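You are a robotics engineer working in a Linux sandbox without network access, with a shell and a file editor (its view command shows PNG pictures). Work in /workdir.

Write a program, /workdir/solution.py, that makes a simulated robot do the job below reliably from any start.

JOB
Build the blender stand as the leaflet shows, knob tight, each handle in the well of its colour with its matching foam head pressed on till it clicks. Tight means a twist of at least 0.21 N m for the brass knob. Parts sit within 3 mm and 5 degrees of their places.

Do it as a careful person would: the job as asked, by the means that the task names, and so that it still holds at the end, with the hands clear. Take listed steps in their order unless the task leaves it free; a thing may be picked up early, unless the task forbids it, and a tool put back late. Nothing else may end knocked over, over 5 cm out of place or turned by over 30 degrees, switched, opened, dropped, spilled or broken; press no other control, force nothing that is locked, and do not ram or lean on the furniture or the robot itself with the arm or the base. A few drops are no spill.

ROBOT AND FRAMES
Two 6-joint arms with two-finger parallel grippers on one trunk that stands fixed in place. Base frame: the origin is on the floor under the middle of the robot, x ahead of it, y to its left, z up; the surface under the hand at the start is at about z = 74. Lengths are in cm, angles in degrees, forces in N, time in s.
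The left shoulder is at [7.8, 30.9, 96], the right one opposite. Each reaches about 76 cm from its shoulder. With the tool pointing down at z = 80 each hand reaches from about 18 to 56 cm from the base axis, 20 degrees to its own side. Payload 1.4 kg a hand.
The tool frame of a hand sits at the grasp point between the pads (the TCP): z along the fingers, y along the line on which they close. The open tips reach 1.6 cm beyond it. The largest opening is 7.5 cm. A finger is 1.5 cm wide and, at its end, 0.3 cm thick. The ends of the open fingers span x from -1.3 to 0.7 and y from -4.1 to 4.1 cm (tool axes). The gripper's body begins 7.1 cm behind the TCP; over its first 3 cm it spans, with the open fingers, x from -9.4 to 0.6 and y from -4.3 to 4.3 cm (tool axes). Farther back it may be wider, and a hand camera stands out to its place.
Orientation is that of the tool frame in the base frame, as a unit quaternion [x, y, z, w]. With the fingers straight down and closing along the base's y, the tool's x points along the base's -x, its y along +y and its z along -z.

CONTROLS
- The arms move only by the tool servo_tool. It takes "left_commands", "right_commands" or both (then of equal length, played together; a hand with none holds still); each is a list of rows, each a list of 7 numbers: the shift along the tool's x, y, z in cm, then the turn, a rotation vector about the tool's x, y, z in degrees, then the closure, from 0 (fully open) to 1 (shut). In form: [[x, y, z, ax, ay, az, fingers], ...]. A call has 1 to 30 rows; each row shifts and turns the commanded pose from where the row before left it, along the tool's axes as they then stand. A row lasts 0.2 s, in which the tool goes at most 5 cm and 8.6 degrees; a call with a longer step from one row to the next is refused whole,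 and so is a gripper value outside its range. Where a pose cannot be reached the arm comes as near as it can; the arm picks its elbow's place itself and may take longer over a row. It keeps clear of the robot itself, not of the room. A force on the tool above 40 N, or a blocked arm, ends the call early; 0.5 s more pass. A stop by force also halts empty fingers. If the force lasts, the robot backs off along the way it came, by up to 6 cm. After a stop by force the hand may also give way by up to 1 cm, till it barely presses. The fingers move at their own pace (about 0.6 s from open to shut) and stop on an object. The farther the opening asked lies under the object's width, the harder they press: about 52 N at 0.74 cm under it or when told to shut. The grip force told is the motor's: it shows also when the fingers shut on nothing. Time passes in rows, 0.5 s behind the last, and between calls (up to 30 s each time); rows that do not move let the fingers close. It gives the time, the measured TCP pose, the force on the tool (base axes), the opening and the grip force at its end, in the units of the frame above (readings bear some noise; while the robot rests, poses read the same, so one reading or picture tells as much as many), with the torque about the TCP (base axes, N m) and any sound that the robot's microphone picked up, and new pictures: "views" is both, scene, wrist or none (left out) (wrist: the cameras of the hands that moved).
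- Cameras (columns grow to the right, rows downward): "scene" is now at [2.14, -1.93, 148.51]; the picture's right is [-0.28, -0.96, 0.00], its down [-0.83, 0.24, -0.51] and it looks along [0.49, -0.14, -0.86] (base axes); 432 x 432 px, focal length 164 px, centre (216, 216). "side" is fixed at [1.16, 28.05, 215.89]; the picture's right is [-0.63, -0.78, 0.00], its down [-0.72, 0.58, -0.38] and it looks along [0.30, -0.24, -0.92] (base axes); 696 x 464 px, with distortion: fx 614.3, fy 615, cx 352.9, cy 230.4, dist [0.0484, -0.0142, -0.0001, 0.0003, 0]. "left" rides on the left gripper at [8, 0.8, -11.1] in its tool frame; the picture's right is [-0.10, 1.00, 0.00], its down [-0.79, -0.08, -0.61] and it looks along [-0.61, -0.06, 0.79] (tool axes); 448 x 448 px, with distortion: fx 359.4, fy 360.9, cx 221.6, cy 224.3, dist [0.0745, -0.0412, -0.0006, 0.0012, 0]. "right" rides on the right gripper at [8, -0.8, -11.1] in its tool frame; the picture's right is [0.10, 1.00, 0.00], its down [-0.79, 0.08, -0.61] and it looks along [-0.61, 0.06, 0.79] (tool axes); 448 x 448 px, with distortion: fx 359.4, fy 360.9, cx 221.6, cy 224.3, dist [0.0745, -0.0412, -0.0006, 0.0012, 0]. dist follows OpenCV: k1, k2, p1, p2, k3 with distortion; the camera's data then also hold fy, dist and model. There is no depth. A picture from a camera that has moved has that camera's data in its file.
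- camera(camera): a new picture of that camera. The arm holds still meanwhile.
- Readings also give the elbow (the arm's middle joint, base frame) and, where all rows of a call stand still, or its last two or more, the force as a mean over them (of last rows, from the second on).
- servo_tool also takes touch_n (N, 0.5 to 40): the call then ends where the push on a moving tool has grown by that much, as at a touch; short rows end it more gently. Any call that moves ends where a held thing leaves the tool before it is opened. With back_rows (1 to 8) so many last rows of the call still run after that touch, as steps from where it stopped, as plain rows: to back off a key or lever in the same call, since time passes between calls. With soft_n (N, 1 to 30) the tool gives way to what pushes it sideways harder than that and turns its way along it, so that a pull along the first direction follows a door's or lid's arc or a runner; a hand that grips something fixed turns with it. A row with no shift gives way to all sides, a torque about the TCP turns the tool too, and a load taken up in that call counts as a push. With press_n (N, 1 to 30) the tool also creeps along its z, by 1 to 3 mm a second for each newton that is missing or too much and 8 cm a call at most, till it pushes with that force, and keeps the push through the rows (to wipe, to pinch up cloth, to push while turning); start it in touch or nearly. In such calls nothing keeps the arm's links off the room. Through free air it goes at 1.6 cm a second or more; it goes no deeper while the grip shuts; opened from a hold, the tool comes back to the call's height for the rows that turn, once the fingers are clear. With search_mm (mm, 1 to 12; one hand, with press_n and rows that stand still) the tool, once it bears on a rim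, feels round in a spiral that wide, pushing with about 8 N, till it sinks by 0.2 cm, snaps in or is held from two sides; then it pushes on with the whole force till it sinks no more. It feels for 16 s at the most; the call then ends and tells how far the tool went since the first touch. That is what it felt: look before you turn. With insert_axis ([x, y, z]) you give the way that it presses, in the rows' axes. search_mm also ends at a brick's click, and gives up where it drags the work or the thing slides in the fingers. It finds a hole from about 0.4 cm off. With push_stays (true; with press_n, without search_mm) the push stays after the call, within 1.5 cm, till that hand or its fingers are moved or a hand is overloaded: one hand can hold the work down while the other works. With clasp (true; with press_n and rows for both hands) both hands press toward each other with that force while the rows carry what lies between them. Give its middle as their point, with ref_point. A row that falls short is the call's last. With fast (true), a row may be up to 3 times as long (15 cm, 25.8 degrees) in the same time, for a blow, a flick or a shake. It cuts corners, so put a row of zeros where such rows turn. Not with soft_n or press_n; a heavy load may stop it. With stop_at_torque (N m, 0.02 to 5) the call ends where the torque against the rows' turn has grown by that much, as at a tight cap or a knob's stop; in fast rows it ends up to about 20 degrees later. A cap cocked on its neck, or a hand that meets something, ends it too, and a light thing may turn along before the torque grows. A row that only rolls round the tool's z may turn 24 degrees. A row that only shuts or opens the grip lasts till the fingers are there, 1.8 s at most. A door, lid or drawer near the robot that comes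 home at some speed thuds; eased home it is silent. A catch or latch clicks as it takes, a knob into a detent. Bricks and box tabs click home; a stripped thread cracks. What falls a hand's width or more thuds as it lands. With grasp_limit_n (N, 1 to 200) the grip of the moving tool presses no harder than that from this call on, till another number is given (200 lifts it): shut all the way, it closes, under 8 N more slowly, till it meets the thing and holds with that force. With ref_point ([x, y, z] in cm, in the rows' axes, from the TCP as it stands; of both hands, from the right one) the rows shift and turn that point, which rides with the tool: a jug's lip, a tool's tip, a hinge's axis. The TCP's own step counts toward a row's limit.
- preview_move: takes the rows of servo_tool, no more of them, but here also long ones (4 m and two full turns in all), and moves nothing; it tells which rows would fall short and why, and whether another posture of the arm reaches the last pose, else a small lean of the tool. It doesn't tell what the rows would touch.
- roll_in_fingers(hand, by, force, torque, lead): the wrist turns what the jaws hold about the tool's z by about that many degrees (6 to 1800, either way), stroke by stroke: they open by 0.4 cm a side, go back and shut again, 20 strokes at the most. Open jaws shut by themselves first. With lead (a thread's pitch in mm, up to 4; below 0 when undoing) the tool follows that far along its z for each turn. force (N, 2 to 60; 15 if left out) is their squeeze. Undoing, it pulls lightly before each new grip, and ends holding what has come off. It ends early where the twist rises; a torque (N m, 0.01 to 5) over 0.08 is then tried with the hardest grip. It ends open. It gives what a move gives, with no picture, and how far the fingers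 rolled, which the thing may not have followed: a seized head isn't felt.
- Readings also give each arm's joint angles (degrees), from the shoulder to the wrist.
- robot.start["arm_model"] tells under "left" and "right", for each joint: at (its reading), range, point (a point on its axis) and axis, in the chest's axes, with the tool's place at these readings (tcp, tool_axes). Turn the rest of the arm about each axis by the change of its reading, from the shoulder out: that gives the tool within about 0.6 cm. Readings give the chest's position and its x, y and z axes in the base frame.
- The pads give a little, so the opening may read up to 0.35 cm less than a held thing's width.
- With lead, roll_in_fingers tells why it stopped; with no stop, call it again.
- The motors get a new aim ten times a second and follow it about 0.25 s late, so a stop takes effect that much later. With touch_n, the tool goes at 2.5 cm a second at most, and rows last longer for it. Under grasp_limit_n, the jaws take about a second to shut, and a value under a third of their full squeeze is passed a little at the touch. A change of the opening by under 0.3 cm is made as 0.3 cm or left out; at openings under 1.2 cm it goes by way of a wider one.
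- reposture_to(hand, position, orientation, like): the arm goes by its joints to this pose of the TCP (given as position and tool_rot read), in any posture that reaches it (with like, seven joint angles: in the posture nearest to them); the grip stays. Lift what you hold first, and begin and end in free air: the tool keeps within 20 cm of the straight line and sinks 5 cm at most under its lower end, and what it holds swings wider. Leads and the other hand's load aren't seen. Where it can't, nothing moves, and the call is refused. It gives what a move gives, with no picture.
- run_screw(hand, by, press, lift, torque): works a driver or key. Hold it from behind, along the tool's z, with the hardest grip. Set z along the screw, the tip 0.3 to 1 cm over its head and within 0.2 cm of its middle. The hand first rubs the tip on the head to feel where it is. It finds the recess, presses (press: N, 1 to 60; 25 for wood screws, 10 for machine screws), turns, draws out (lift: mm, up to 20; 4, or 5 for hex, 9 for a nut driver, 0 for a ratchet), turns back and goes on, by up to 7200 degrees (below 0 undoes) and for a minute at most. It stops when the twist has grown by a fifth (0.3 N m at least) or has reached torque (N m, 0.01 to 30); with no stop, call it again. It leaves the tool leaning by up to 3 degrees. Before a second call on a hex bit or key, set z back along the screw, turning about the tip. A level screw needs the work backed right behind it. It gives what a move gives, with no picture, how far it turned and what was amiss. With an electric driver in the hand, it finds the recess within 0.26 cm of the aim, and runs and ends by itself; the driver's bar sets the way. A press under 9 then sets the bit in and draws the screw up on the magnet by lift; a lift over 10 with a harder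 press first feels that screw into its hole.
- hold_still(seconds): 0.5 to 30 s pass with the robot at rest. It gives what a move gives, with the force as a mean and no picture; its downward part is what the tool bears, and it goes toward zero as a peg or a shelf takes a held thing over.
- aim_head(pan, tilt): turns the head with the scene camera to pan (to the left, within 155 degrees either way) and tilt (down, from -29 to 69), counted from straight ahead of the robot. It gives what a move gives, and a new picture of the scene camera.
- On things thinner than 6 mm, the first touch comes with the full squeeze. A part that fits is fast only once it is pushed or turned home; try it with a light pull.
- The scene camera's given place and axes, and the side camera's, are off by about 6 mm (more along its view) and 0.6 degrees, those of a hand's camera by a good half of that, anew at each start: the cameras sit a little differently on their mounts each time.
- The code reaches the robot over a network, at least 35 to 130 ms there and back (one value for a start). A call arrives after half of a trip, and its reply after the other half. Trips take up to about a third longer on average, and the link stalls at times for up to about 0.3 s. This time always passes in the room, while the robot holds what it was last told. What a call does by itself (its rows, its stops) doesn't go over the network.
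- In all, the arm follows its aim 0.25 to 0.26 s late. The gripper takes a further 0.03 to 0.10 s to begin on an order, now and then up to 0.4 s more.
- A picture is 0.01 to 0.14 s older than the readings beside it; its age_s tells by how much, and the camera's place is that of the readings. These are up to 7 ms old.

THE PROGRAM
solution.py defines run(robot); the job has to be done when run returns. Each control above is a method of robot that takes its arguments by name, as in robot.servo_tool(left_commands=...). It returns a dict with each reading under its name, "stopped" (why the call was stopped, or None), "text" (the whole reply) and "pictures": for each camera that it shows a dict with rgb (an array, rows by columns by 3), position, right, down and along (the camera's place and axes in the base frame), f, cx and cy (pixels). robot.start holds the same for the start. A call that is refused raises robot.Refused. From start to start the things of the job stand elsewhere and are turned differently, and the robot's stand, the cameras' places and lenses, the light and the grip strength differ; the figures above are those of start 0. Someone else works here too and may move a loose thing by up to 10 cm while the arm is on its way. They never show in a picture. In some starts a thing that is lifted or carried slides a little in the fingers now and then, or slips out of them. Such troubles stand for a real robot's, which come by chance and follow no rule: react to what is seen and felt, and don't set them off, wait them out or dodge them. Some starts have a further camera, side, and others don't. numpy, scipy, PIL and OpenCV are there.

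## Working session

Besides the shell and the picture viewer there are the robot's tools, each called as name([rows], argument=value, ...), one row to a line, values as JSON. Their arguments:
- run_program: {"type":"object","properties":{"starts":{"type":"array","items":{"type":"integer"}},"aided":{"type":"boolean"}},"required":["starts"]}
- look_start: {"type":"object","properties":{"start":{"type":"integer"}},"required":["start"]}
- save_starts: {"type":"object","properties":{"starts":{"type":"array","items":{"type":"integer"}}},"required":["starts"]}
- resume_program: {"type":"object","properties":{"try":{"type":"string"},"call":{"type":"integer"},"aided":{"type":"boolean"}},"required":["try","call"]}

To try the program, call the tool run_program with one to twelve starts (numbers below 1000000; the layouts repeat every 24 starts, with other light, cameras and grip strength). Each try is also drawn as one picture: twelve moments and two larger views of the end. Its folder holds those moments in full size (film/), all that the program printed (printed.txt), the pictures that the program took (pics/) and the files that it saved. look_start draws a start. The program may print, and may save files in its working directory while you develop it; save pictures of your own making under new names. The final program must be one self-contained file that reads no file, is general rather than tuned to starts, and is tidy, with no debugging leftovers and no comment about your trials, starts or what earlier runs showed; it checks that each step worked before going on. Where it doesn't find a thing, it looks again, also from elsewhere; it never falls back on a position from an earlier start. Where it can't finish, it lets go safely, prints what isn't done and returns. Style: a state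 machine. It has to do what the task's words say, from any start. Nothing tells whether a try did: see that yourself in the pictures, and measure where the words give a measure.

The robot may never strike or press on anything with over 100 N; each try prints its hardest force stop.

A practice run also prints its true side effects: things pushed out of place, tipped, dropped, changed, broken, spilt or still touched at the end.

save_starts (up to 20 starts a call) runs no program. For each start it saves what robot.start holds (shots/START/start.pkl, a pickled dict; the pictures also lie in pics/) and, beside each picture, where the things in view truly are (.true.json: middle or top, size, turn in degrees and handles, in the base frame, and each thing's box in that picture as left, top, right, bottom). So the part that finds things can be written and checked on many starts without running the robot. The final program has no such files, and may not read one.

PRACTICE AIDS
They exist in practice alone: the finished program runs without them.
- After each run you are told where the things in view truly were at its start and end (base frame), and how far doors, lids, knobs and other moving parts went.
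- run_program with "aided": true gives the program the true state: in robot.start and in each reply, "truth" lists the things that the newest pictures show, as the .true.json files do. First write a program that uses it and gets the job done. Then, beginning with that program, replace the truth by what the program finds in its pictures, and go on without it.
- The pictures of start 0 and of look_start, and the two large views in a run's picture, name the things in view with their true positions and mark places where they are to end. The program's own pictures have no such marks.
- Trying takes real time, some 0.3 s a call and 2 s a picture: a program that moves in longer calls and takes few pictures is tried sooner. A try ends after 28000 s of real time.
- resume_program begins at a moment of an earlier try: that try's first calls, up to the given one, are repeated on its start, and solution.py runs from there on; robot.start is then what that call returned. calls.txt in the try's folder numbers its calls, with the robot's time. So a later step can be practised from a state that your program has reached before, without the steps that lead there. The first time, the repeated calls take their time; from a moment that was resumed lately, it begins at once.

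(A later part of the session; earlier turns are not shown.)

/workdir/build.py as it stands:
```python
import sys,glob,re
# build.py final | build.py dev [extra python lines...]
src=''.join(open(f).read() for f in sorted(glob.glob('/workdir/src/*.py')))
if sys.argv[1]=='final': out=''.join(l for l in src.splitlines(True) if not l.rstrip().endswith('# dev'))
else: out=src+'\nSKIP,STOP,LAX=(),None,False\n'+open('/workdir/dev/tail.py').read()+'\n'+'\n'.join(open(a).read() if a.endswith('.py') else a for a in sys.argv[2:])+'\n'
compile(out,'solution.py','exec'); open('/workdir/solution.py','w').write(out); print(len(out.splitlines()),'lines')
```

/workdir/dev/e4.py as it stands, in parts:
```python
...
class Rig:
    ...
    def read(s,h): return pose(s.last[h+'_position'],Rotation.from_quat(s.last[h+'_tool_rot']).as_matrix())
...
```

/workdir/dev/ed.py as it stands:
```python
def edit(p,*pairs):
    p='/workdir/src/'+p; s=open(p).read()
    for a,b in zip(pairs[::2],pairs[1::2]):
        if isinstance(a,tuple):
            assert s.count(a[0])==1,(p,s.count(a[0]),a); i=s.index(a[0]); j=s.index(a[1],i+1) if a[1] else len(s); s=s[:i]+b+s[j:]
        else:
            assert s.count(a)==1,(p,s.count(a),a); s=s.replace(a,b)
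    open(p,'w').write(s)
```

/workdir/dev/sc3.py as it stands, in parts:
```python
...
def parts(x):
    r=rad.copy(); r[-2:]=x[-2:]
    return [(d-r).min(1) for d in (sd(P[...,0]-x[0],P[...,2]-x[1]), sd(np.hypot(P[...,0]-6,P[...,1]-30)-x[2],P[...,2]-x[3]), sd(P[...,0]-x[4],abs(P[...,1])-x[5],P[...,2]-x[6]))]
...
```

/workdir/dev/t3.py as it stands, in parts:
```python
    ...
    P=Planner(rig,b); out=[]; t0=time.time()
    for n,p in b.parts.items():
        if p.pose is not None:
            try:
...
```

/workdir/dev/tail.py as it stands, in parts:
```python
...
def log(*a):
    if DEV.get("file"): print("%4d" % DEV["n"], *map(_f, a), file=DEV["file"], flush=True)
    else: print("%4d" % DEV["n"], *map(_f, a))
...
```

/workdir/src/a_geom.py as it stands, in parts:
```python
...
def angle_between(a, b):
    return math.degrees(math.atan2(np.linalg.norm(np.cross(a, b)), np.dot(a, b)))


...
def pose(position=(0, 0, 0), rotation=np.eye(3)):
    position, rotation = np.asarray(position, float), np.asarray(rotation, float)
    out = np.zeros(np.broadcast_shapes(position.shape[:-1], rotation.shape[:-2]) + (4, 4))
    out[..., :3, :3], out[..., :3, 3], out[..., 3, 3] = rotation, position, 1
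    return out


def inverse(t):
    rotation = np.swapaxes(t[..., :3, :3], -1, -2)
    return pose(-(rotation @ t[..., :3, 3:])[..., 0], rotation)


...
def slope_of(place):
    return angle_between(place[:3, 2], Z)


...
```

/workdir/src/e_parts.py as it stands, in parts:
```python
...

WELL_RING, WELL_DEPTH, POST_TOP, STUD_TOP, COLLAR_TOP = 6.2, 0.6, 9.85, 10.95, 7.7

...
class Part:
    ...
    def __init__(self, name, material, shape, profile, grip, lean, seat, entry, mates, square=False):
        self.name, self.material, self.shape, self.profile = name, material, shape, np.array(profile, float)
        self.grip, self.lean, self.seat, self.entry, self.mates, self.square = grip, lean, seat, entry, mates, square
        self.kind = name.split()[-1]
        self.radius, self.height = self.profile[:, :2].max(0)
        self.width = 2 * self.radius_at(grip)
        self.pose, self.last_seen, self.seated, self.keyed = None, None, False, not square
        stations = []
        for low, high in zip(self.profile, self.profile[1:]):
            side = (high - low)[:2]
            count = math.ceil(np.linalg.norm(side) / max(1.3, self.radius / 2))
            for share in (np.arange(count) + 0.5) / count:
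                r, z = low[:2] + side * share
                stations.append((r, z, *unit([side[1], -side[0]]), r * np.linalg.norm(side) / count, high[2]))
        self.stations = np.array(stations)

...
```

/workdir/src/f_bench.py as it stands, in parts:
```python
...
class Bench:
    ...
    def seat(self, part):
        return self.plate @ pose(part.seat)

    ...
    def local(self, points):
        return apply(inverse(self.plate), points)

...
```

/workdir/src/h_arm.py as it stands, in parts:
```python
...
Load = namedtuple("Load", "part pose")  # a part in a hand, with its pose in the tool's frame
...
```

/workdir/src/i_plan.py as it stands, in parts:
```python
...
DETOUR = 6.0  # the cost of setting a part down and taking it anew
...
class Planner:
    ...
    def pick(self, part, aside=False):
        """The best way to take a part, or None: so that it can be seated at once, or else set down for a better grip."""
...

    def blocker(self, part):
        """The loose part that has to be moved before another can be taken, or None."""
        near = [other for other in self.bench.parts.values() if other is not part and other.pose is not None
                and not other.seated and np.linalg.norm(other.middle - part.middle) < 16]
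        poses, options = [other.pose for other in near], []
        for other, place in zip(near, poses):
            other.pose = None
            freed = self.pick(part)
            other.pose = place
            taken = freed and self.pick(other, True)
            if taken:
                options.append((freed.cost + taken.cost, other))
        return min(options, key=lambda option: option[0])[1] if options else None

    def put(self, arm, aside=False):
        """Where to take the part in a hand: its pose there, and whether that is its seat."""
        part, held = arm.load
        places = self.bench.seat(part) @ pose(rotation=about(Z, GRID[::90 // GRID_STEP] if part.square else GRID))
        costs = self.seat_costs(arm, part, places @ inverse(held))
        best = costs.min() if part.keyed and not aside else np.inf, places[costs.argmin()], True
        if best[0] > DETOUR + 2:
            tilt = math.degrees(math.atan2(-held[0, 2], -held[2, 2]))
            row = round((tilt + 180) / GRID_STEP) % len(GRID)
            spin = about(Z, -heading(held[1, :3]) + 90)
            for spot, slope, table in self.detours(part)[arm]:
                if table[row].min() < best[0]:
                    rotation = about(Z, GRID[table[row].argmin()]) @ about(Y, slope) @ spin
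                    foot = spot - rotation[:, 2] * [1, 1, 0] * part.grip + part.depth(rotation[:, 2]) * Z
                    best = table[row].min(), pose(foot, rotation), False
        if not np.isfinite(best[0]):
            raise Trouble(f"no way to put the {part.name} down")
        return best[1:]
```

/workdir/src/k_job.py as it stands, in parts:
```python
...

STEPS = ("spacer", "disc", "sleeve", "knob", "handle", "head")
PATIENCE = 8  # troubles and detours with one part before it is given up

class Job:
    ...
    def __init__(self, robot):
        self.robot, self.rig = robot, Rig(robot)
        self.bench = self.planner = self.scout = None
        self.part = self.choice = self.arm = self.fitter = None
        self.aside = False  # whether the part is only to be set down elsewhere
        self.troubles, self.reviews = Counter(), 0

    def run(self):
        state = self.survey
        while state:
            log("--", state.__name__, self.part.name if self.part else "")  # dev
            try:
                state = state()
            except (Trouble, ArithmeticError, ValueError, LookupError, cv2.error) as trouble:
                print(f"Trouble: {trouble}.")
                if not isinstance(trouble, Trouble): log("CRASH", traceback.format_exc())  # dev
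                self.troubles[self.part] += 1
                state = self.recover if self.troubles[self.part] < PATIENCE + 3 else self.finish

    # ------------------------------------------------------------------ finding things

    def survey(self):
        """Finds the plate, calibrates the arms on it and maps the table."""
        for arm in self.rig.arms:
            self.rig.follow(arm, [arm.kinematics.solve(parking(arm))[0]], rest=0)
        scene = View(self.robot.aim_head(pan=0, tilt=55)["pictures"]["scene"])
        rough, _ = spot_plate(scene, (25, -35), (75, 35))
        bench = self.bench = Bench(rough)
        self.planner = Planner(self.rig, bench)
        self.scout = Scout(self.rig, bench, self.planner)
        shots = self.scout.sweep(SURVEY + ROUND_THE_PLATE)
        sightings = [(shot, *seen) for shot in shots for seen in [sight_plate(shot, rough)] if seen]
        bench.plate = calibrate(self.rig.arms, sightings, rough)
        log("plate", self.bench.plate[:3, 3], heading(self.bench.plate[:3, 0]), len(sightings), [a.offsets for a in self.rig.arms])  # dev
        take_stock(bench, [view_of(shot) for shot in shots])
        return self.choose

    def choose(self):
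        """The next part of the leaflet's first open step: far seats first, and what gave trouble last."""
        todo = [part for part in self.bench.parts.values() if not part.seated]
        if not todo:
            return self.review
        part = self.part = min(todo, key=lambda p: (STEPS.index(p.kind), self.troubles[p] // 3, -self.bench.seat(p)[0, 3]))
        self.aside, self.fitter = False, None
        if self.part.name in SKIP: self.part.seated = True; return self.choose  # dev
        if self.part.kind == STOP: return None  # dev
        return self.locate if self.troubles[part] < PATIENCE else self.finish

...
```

```bash
cd /workdir/dev; python - <<'E'
from ed import edit
edit('i_plan.py',
('    def blocker(','    def put('),'''    def pick_if(self, part, changes):
        """The best way to take a part if some others had other poses."""
        poses = {other: other.pose for other in changes}
        try:
            for other, place in changes.items():
                other.pose = place
            return self.pick(part)
        finally:
            for other, place in poses.items():
                other.pose = place

    def blocker(self, part):
        """The loose part that has to be moved before another can be taken, or None."""
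        options = []
        for other in self.bench.parts.values():
            if other is not part and other.pose is not None and not other.seated:
                freed = np.linalg.norm(other.middle - part.middle) < 16 and self.pick_if(part, {other: None})
                taken = freed and self.pick(other, True)
                if taken:
                    options.append((freed.cost + taken.cost, other))
        return min(options, key=lambda option: option[0])[1] if options else None

    def shut_in(self, part):
        """Whether the growing stand will be so much in the way of a part that it is better moved now."""
        if part.pose is None or self.bench.local(part.middle)[0] < 0:
            return False
        later = self.pick_if(part, {other: self.bench.seat(other) for other in self.bench.parts.values()
                                    if other is not part and other.step <= part.step})
        if later and later.cost < DETOUR + 3:
            return False
        now = self.pick(part, True)
        return now is not None and (later is None or later.cost > now.cost + 3)

''')
edit('e_parts.py','''        self.kind = name.split()[-1]
''','''        self.kind = name.split()[-1]
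        self.step = STEPS.index(self.kind)
''','WELL_RING, WELL_DEPTH,','STEPS = ("spacer", "disc", "sleeve", "knob", "handle", "head")\nWELL_RING, WELL_DEPTH,')
edit('k_job.py','STEPS = ("spacer", "disc", "sleeve", "knob", "handle", "head")\n','',
'''        self.aside = False  # whether the part is only to be set down elsewhere
''','''        self.aside, self.shut_in = False, []  # whether the part is only to be set down elsewhere; others that are
''',
'''for shot in shots])
        return self.choose
''','''for shot in shots])
        self.shut_in = [part for part in bench.parts.values() if self.planner.shut_in(part)]
        log("shut in", [part.name for part in self.shut_in])  # dev
        return self.choose
''',
'''        part = self.part = min(todo, key=lambda p: (STEPS.index(p.kind), self.troubles[p] // 3, -self.bench.seat(p)[0, 3]))
        self.aside, self.fitter = False, None
''','''        self.shut_in = [part for part in self.shut_in if self.troubles[part] < 3]
        part = min(self.shut_in or todo, key=lambda p: (p.step, self.troubles[p] // 3, -self.bench.seat(p)[0, 3]))
        self.part, self.aside, self.fitter = part, bool(self.shut_in), None
''',
'''        self.troubles[self.part] += 1
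        return self.choose
''','''        self.troubles[self.part] += 1
        self.shut_in = [part for part in self.shut_in if part is not self.part]
        return self.choose
''')
s=open('t3.py').read()
s=s.replace("    for n,p in b.parts.items():\n        if p.pose is not None:","    si=[p for p in b.parts.values() if P.shut_in(p)]\n    for p in si:\n        c=P.pick(p,True); c.arm.load=Load(p,inverse(c.grip)); pl,seat=P.put(c.arm,True); c.arm.load=None; out.append('EARLY %s c%.0f t%.0f'%(p.name,c.cost,angle_between((c.pose@c.grip)[:3,2],-Z))); p.pose=pose(pl[:3,3]*[1,1,0]+[0,0,74.8]) if slope_of(pl)<30 else pl; p.keyed=slope_of(pl)<30 or not p.square\n    for n,p in b.parts.items():\n        if p.pose is not None:")
open('t3.py','w').write(s)
E
export OMP_NUM_THREADS=1; (python t3.py 0 2 4 6 8 10 12 14 16 18 20 22 > /tmp/a.txt & python t3.py 1 3 5 7 9 11 13 15 17 19 21 23 > /tmp/b.txt; wait); cat /tmp/a.txt /tmp/b.txt | grep -v "\]  [0-9]*s$"; python t7.py 16 "orange head" >/dev/null
```

```text
0 [46. -7.] sleeve l c16 t32 DOWN10 8s
2 [51. -2.] sleeve l c11 t46 DOWN5; green handle l c5 t35 5s
4 [46. -7.] teal handle l c5 t15 3s
8 [61. -2.] teal handle l c9 t75 2s
14 [51. -2.] spacer l c10 t55; sleeve l c23 t44 DOWN90; knob l c6 t10 DOWN0 12s
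16 [61.  8.] knob BLOCKED by yellow handle; teal handle l c18 t45 DOWN0; orange head BLOCKED by None 12s
22 [ 56. -12.] EARLY yellow head c9 t40 6s
1 [56. -7.] knob l c6 t55; orange head r c6 t52 4s
9 [51.  3.] knob l c6 t20 2s
11 [51. -2.] yellow head r c25 t45 DOWN100 8s
15 [56. -2.] knob BLOCKED by blue handle; teal handle l c11 t20 DOWN0 12s
17 [ 46. -12.] sleeve r c6 t38 DOWN0 7s
19 [51. -7.] spacer l c7 t15 DOWN0 6s
```

```bash
cd /workdir; python build.py dev "LAX=True"
```

```text
2252 lines
```

run_program(starts=[0,4,9,13,18,20])

```text
start 0: the program ran to its end; ended at 2822 s after 1425 calls; force stops 0; side effects: none; picture: runs/016_start0/film.png
truly, at the start (base frame, cm): thick spacer middle [58.0, 12.4, 76.5], turned -167.0 degrees; holed disc middle [53.6, -33.3, 76.0], turned -173.0 degrees; slim sleeve middle [62.0, 22.0, 75.1], turned 93.0 degrees; red blender handle middle [44.9, 9.5, 79.0], turned -31.0 degrees; orange blender handle middle [46.1, 16.8, 79.0], turned 43.0 degrees; yellow blender handle middle [33.4, 6.9, 79.0], turned -60.0 degrees; green blender handle middle [47.5, -20.9, 79.0], turned -90.0 degrees; teal blender handle middle [37.1, 24.4, 79.0], turned -38.0 degrees; blue blender handle middle [46.3, 5.0, 79.0], turned 1.0 degrees; purple blender handle middle [27.2, 16.8, 79.0], turned 7.0 degrees; pink blender handle middle [54.8, 21.2, 79.0], turned 71.0 degrees; brass knob middle [53.0, 8.0, 75.8], turned -90.0 degrees; red foam head middle [33.3, -14.9, 75.9], turned 134.0 degrees; orange foam head middle [25.4, -32.4, 75.9], turned 82.0 degrees; yellow foam head middle [24.1, 11.0, 75.6], turned 77.0 degrees; green foam head middle [52.0, -20.6, 75.9], turned -126.0 degrees
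truly, at the end (base frame, cm): thick spacer middle [46.1, -7.0, 78.3], turned 180.0 degrees; holed disc middle [46.1, -7.0, 81.2], turned 180.0 degrees; slim sleeve middle [46.1, -7.0, 84.4], turned 90.0 degrees; red blender handle middle [39.8, -7.0, 80.2], turned -154.0 degrees; orange blender handle middle [41.6, -11.4, 80.2], turned 31.0 degrees; yellow blender handle middle [46.1, -13.2, 80.2], turned -96.0 degrees; green blender handle middle [50.5, -11.4, 80.2], turned -110.0 degrees; teal blender handle middle [52.3, -7.1, 80.2], turned -112.0 degrees; blue blender handle middle [50.6, -2.7, 80.2], turned -30.0 degrees; purple blender handle middle [46.1, -0.9, 80.2], turned -18.0 degrees; pink blender handle middle [41.7, -2.6, 80.2], turned 42.0 degrees; brass knob middle [46.1, -7.0, 87.4], turned -138.0 degrees; red foam head middle [39.8, -7.0, 85.0], turned 115.0 degrees; orange foam head middle [41.6, -11.4, 85.0], turned 108.0 degrees; yellow foam head middle [44.9, -13.0, 85.4], turned 14.0 degrees; green foam head middle [50.5, -11.4, 84.9], turned -74.0 degrees

start 4: the program ran to its end; ended at 2820 s after 1498 calls; force stops 0; side effects: none; picture: runs/016_start4/film.png
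truly, at the start (base frame, cm): thick spacer middle [58.5, 18.7, 76.5], turned -147.0 degrees; holed disc middle [49.5, -30.5, 76.0], turned -90.0 degrees; slim sleeve middle [52.0, 23.5, 76.8], turned -166.0 degrees; red blender handle middle [24.0, 16.2, 78.2], turned 155.0 degrees; orange blender handle middle [42.2, 12.9, 79.0], turned 18.0 degrees; yellow blender handle middle [30.5, 7.2, 79.0], turned -90.0 degrees; green blender handle middle [35.3, 12.6, 79.0], turned 99.0 degrees; teal blender handle middle [27.1, 31.3, 75.1], turned -13.0 degrees; blue blender handle middle [37.8, 8.3, 79.0], turned 96.0 degrees; purple blender handle middle [25.3, 10.4, 79.0], turned -48.0 degrees; pink blender handle middle [40.0, 23.7, 79.0], turned -90.0 degrees; brass knob middle [49.9, 5.7, 75.8], turned -74.0 degrees; red foam head middle [38.7, -40.0, 75.9], turned 60.0 degrees; orange foam head middle [26.5, -23.9, 75.9], turned -85.0 degrees; yellow foam head middle [38.5, -32.2, 75.9], turned 63.0 degrees; green foam head middle [42.6, -19.7, 75.9], turned 29.0 degrees
truly, at the end (base frame, cm): thick spacer middle [46.1, -7.0, 78.3], turned -180.0 degrees; holed disc middle [46.1, -7.0, 81.2], turned -90.0 degrees; slim sleeve middle [46.1, -7.1, 84.4], turned -180.0 degrees; red blender handle middle [39.9, -7.1, 80.2], turned 102.0 degrees; orange blender handle middle [41.8, -11.4, 80.2], turned -35.0 degrees; yellow blender handle middle [46.1, -13.3, 80.2], turned -124.0 degrees; green blender handle middle [50.5, -11.4, 80.2], turned 32.0 degrees; teal blender handle middle [52.2, -7.0, 80.2], turned 125.0 degrees; blue blender handle middle [32.8, -23.8, 75.9], turned 24.0 degrees; purple blender handle middle [46.0, -0.9, 80.2], turned -56.0 degrees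; pink blender handle middle [41.7, -2.6, 80.2], turned -121.0 degrees; brass knob middle [46.1, -7.0, 87.4], turned -99.0 degrees; red foam head middle [39.9, -7.1, 84.9], turned 153.0 degrees; orange foam head middle [41.8, -11.4, 84.9], turned -74.0 degrees; yellow foam head middle [46.1, -13.3, 84.9], turned 63.0 degrees; green foam head middle [50.5, -11.4, 84.9], turned 96.0 degrees

start 9: the program ran to its end; ended at 3255 s after 1675 calls; force stops 0; side effects: none; picture: runs/016_start9/film.png
truly, at the start (base frame, cm): thick spacer middle [61.9, 27.7, 76.5], turned -92.0 degrees; holed disc middle [54.1, -22.0, 76.0], turned -38.0 degrees; slim sleeve middle [47.7, 29.2, 76.8], turned 32.0 degrees; red blender handle middle [53.0, 31.0, 79.0], turned -138.0 degrees; orange blender handle middle [31.4, 33.2, 79.0], turned -66.0 degrees; yellow blender handle middle [40.9, 17.3, 79.0], turned -14.0 degrees; green blender handle middle [38.6, 34.6, 79.0], turned 127.0 degrees; teal blender handle middle [63.2, 15.6, 79.0], turned -42.0 degrees; blue blender handle middle [50.3, 17.4, 79.0], turned 11.0 degrees; purple blender handle middle [30.2, 12.9, 79.0], turned -158.0 degrees; pink blender handle middle [52.2, 22.8, 79.0], turned 70.0 degrees; brass knob middle [55.2, 17.2, 75.8], turned 152.0 degrees; red foam head middle [29.3, -27.1, 75.7], turned -92.0 degrees; orange foam head middle [30.4, -4.6, 75.9], turned -160.0 degrees; yellow foam head middle [40.5, -9.5, 75.9], turned -90.0 degrees; green foam head middle [30.8, -14.0, 75.9], turned 170.0 degrees
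truly, at the end (base frame, cm): thick spacer middle [51.1, 3.2, 78.3], turned -95.0 degrees; holed disc middle [51.2, 3.3, 81.2], turned -3.0 degrees; slim sleeve middle [51.1, 3.3, 84.4], turned -5.0 degrees; red blender handle middle [44.9, 3.6, 80.2], turned -169.0 degrees; orange blender handle middle [46.6, -0.8, 80.2], turned -107.0 degrees; yellow blender handle middle [50.8, -2.9, 80.2], turned -36.0 degrees; green blender handle middle [55.3, -1.3, 80.2], turned 75.0 degrees; teal blender handle middle [57.4, 3.0, 80.2], turned -102.0 degrees; blue blender handle middle [55.7, 7.5, 80.3], turned -28.0 degrees; purple blender handle middle [51.4, 9.5, 80.3], turned -148.0 degrees; pink blender handle middle [46.9, 7.9, 80.3], turned 55.0 degrees; brass knob middle [51.1, 3.3, 87.4], turned 128.0 degrees; red foam head middle [39.8, 16.7, 76.2], turned 19.0 degrees; orange foam head middle [46.6, -0.8, 84.9], turned -144.0 degrees; yellow foam head middle [52.9, -1.6, 82.0], turned -63.0 degrees; green foam head middle [55.3, -1.3, 85.0], turned 165.0 degrees

start 13: the program ran to its end; ended at 2769 s after 1449 calls; force stops 0; side effects: none; picture: runs/016_start13/film.png
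truly, at the start (base frame, cm): thick spacer middle [58.3, 15.2, 76.5], turned -29.0 degrees; holed disc middle [53.6, -30.8, 76.0], turned -177.0 degrees; slim sleeve middle [46.2, 17.4, 76.8], turned -96.0 degrees; red blender handle middle [51.2, 9.9, 79.0], turned 77.0 degrees; orange blender handle middle [34.2, 17.6, 79.0], turned -66.0 degrees; yellow blender handle middle [30.5, 2.2, 79.0], turned -90.0 degrees; green blender handle middle [42.1, 11.0, 79.0], turned -75.0 degrees; teal blender handle middle [25.8, 5.3, 79.0], turned 37.0 degrees; blue blender handle middle [44.9, 4.4, 79.0], turned -90.0 degrees; purple blender handle middle [34.1, 13.1, 79.0], turned -1.0 degrees; pink blender handle middle [60.0, 4.1, 78.2], turned 60.0 degrees; brass knob middle [53.0, 3.0, 75.8], turned -90.0 degrees; red foam head middle [39.4, -25.7, 75.9], turned -124.0 degrees; orange foam head middle [33.8, -35.5, 75.9], turned -166.0 degrees; yellow foam head middle [28.3, -12.7, 75.9], turned -157.0 degrees; green foam head middle [30.8, -27.7, 75.9], turned 57.0 degrees
truly, at the end (base frame, cm): thick spacer middle [46.1, -12.0, 78.3], turned -90.0 degrees; holed disc middle [46.0, -12.0, 81.2], turned 179.0 degrees; slim sleeve middle [46.0, -12.0, 84.4], turned -89.0 degrees; red blender handle middle [39.8, -11.9, 80.2], turned 33.0 degrees; orange blender handle middle [41.5, -16.4, 80.2], turned -117.0 degrees; yellow blender handle middle [46.0, -18.2, 80.2], turned -114.0 degrees; green blender handle middle [48.3, -10.7, 81.7], turned -125.0 degrees; teal blender handle middle [52.2, -12.0, 80.3], turned -8.0 degrees; blue blender handle middle [54.3, -1.7, 76.6], turned 5.0 degrees; purple blender handle middle [46.0, -5.9, 80.2], turned -12.0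 degrees; pink blender handle middle [41.7, -7.7, 80.2], turned 37.0 degrees; brass knob middle [46.0, -12.0, 87.4], turned -95.0 degrees; red foam head middle [39.8, -11.9, 85.0], turned -58.0 degrees; orange foam head middle [41.5, -16.4, 84.9], turned 174.0 degrees; yellow foam head middle [46.0, -18.2, 84.9], turned 171.0 degrees; green foam head middle [50.4, -16.4, 81.7], turned 146.0 degrees

start 18: the program ran to its end; ended at 1255 s after 691 calls; force stops 0; side effects: none; picture: runs/016_start18/film.png
truly, at the start (base frame, cm): thick spacer middle [47.4, 14.9, 76.5], turned 1.0 degrees; holed disc middle [46.4, -20.2, 76.0], turned 0.0 degrees; slim sleeve middle [58.0, 16.0, 76.8], turned 15.0 degrees; red blender handle middle [57.8, 21.0, 79.0], turned 100.0 degrees; orange blender handle middle [25.5, 29.8, 79.0], turned -84.0 degrees; yellow blender handle middle [29.3, 6.2, 79.0], turned -54.0 degrees; green blender handle middle [50.4, 27.0, 79.0], turned -128.0 degrees; teal blender handle middle [26.1, 23.8, 79.0], turned 170.0 degrees; blue blender handle middle [40.0, 12.2, 79.0], turned -90.0 degrees; purple blender handle middle [45.1, 27.0, 79.0], turned -115.0 degrees; pink blender handle middle [46.7, 19.5, 79.0], turned -31.0 degrees; brass knob middle [51.8, 12.8, 75.8], turned -178.0 degrees; red foam head middle [35.6, -32.0, 75.9], turned 32.0 degrees; orange foam head middle [24.5, -36.9, 75.6], turned -31.0 degrees; yellow foam head middle [23.8, -11.4, 75.6], turned 111.0 degrees; green foam head middle [33.1, -26.8, 75.9], turned 94.0 degrees
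truly, at the end (base frame, cm): thick spacer middle [45.3, -2.1, 78.3], turned -91.0 degrees; holed disc middle [45.2, -2.1, 81.2], turned -6.0 degrees; slim sleeve middle [45.3, -2.1, 84.4], turned 83.0 degrees; red blender handle middle [57.7, 21.1, 79.0], turned 100.0 degrees; orange blender handle middle [25.4, 29.9, 79.0], turned -84.0 degrees; yellow blender handle middle [23.6, 6.2, 75.4], turned -88.0 degrees; green blender handle middle [47.0, -4.2, 84.8], turned -172.0 degrees; teal blender handle middle [29.9, 2.9, 75.9], turned -25.0 degrees; blue blender handle middle [50.0, 1.8, 80.3], turned -103.0 degrees; purple blender handle middle [45.0, 27.1, 79.0], turned -115.0 degrees; pink blender handle middle [46.6, 19.6, 79.0], turned -31.0 degrees; brass knob middle [45.3, -2.1, 87.4], turned 153.0 degrees; red foam head middle [35.6, -31.9, 75.9], turned 32.0 degrees; orange foam head middle [24.5, -36.9, 75.6], turned -31.0 degrees; yellow foam head middle [23.8, -11.4, 75.6], turned 111.0 degrees; green foam head middle [33.1, -26.7, 75.9], turned 94.0 degrees

start 20: the program ran to its end; ended at 894 s after 477 calls; force stops 0; side effects: none; picture: runs/016_start20/film.png
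truly, at the start (base frame, cm): thick spacer middle [59.8, 34.9, 76.5], turned -53.0 degrees; holed disc middle [54.5, -20.5, 76.0], turned -90.0 degrees; slim sleeve middle [60.4, 25.0, 76.8], turned 93.0 degrees; red blender handle middle [38.1, 32.2, 79.0], turned 86.0 degrees; orange blender handle middle [40.2, 28.1, 79.0], turned -8.0 degrees; yellow blender handle middle [35.1, 7.0, 79.0], turned -118.0 degrees; green blender handle middle [48.3, 22.5, 79.0], turned -104.0 degrees; teal blender handle middle [32.4, 25.0, 79.0], turned -5.0 degrees; blue blender handle middle [36.3, 13.1, 79.0], turned -99.0 degrees; purple blender handle middle [38.2, -7.3, 79.0], turned -47.0 degrees; pink blender handle middle [53.4, 23.8, 79.0], turned 176.0 degrees; brass knob middle [54.8, 17.2, 75.8], turned 22.0 degrees; red foam head middle [31.9, -15.9, 75.9], turned -9.0 degrees; orange foam head middle [43.8, -32.0, 75.6], turned -97.0 degrees; yellow foam head middle [29.1, -22.7, 75.6], turned -99.0 degrees; green foam head middle [30.2, -7.3, 75.9], turned -60.0 degrees
truly, at the end (base frame, cm): thick spacer middle [51.0, 3.0, 78.3], turned -89.0 degrees; holed disc middle [51.0, 3.0, 81.2], turned -90.0 degrees; slim sleeve middle [51.0, 3.1, 84.4], turned 90.0 degrees; red blender handle middle [38.1, 32.2, 79.0], turned 86.0 degrees; orange blender handle middle [40.2, 28.1, 79.0], turned -8.0 degrees; yellow blender handle middle [35.1, 7.0, 79.0], turned -118.0 degrees; green blender handle middle [48.3, 22.5, 79.0], turned -104.0 degrees; teal blender handle middle [32.4, 25.0, 79.0], turned -5.0 degrees; blue blender handle middle [36.3, 13.1, 79.0], turned -99.0 degrees; purple blender handle middle [38.2, -7.3, 79.0], turned -47.0 degrees; pink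 blender handle middle [53.4, 23.8, 79.0], turned 176.0 degrees; brass knob middle [51.0, 3.0, 88.0], turned 154.0 degrees; red foam head middle [31.9, -15.9, 75.9], turned -9.0 degrees; orange foam head middle [43.8, -32.0, 75.6], turned -97.0 degrees; yellow foam head middle [29.1, -22.7, 75.6], turned -99.0 degrees; green foam head middle [30.2, -7.3, 75.9], turned -60.0 degrees
```

```bash
cd /workdir; for s in 0 4 9 13 18 20; do echo "== $s"; grep "PRINT\|CRASH\|cpu\|shut in" runs/016_start$s/log.txt | cut -c1-140 | sed 's/PRINT Trouble: //' | awk '{printf "%s | ",$0} END{print ""}' | tr -s ' '; grep -c PECK runs/016_start$s/log.txt; done
```

```text
== 0
 52 shut in [] | 425 the left arm can't follow a straight line. | 844 the fingers missed the red handle. | 952 the left arm fell short. | 953 the right arm fell short. | 1020 no way to take the blue head. | 1024 no way to take the blue head. | 1028 no way to take the blue head. | 1079 the yellow head isn't in its place. | 1094 no way to take the yellow head. | 1098 no way to take the yellow head. | 1140 the left arm can't follow a straight line. | 1219 the orange head isn't in its place. | 1257 the pink head isn't where it was. | 1396 no way to take the blue head. | 1400 no way to take the blue head. | 1404 no way to take the blue head. | 1408 no way to take the yellow head. | 1412 no way to take the yellow head. | 1416 no way to take the yellow head. | 1420 no way to take the blue head. | 1424 no way to take the blue head. | 1425 PRINT Not done: blue head, yellow head. | 1425 cpu 172.26 sim 2822.00 | 
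5
== 4
 52 shut in [] | 983 the blue head isn't in its place. | 1029 the green head isn't in its place. | 1056 the green head isn't in the hand as it should be. | 1116 the purple head isn't in its place. | 1131 no way to take the purple head. | 1135 no way to take the purple head. | 1229 the orange head isn't where it was. | 1287 the orange head isn't in its place. | 1400 the blue head isn't in its place. | 1415 the blue head isn't in the hand as it should be. | 1417 the blue head isn't in the hand as it should be. | 1469 no way to take the purple head. | 1473 no way to take the purple head. | 1477 no way to take the purple head. | 1496 the blue head isn't where it was. | 1498 PRINT Not done: blue head, purple head. | 1498 cpu 161.76 sim 2819.80 | 
14
== 9
 52 shut in [] | 502 the teal handle doesn't go into its place. | 746 the purple handle doesn't go into its place. | 1040 the teal head isn't in the hand as it should be. | 1042 the teal head isn't in the hand as it should be. | 1108 the green head isn't where it was. | 1202 the purple head isn't in its place. | 1238 the purple head isn't in its place. | 1246 the purple head isn't where it was. | 1281 the right arm can't follow a straight line. | 1318 the yellow head isn't in its place. | 1333 no way to take the yellow head. | 1375 the pink head isn't in its place. | 1390 no way to take the pink head. | 1394 no way to take the pink head. | 1446 the red head isn't where it was. | 1490 the red head isn't in its place. | 1505 no way to take the red head. | 1553 the teal head isn't in its place. | 1591 the left arm can't follow a straight line. | 1606 no way to take the teal head. | 1610 no way to take the purple head. | 1624 no way to take the purple head. | 1628 no way to take the purple head. | 1633 no way to take the yellow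 head. | 1637 no way to take the yellow head. | 1641 no way to take the yellow head. | 1646 no way to take the pink head. | 1650 no way to take the pink head. | 1654 no way to take the pink head. | 1658 no way to take the red head. | 1662 no way to take the red head. | 1666 no way to take the red head. | 1670 no way to take the teal head. | 1674 no way to take the teal head. | 1675 PRINT Not done: teal head, purple head, pink head, red head, yellow head. | 1675 cpu 305.84 sim 3255.00 | 
28
== 13
 52 shut in [] | 863 the teal head isn't in its place. | 938 the green head isn't in its place. | 964 the right arm fell short. | 965 the right arm fell short. | 970 the left arm fell short. | 1021 the blue head isn't in its place. | 1056 the right arm can't follow a straight line. | 1061 no way to take the blue head. | 1260 the red head isn't in its place. | 1377 the green head isn't in its place. | 1382 no way to take the blue head. | 1420 the left arm can't follow a straight line. | 1425 no way to take the blue head. | 1442 no way to take the green head. | 1447 no way to take the green head. | 1449 PRINT Not done: blue head, green head. | 1449 cpu 157.30 sim 2768.60 | 
11
== 18
 52 shut in [] | 343 the teal handle isn't where it was. | 438 the teal handle doesn't go into its place. | 462 the blue handle isn't where it was. | 660 the green handle isn't in the hand as it should be. | 688 the green handle doesn't go into its place. | 688 the left arm can't follow a straight line. | 688 the left arm can't follow a straight line. | 688 the left arm can't follow a straight line. | 688 the left arm can't follow a straight line. | 688 the left arm can't follow a straight line. | 688 the left arm can't follow a straight line. | 688 the left arm can't follow a straight line. | 688 the left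 arm can't follow a straight line. | 689 the left arm can't follow a straight line. | 691 PRINT Not done: teal handle, purple handle, pink handle, red handle, orange handle, yellow handle, green handle, teal head, blue head, | 691 cpu 66.98 sim 1255.00 | 
34
== 20
 52 shut in [] | 118 the fingers missed the disc. | 272 the left arm was stopped (stopped in row 13 (left hand): the held thing left the tool; the commanded pose is now the mea | 327 the knob is nowhere to be seen. | 377 the knob is nowhere to be seen. | 431 the knob is nowhere to be seen. | 476 the knob is nowhere to be seen. | 477 PRINT Not done: knob, teal handle, blue handle, purple handle, pink handle, red handle, orange handle, yellow handle, green handle, tea | 477 cpu 57.81 sim 893.50 | 
1
```

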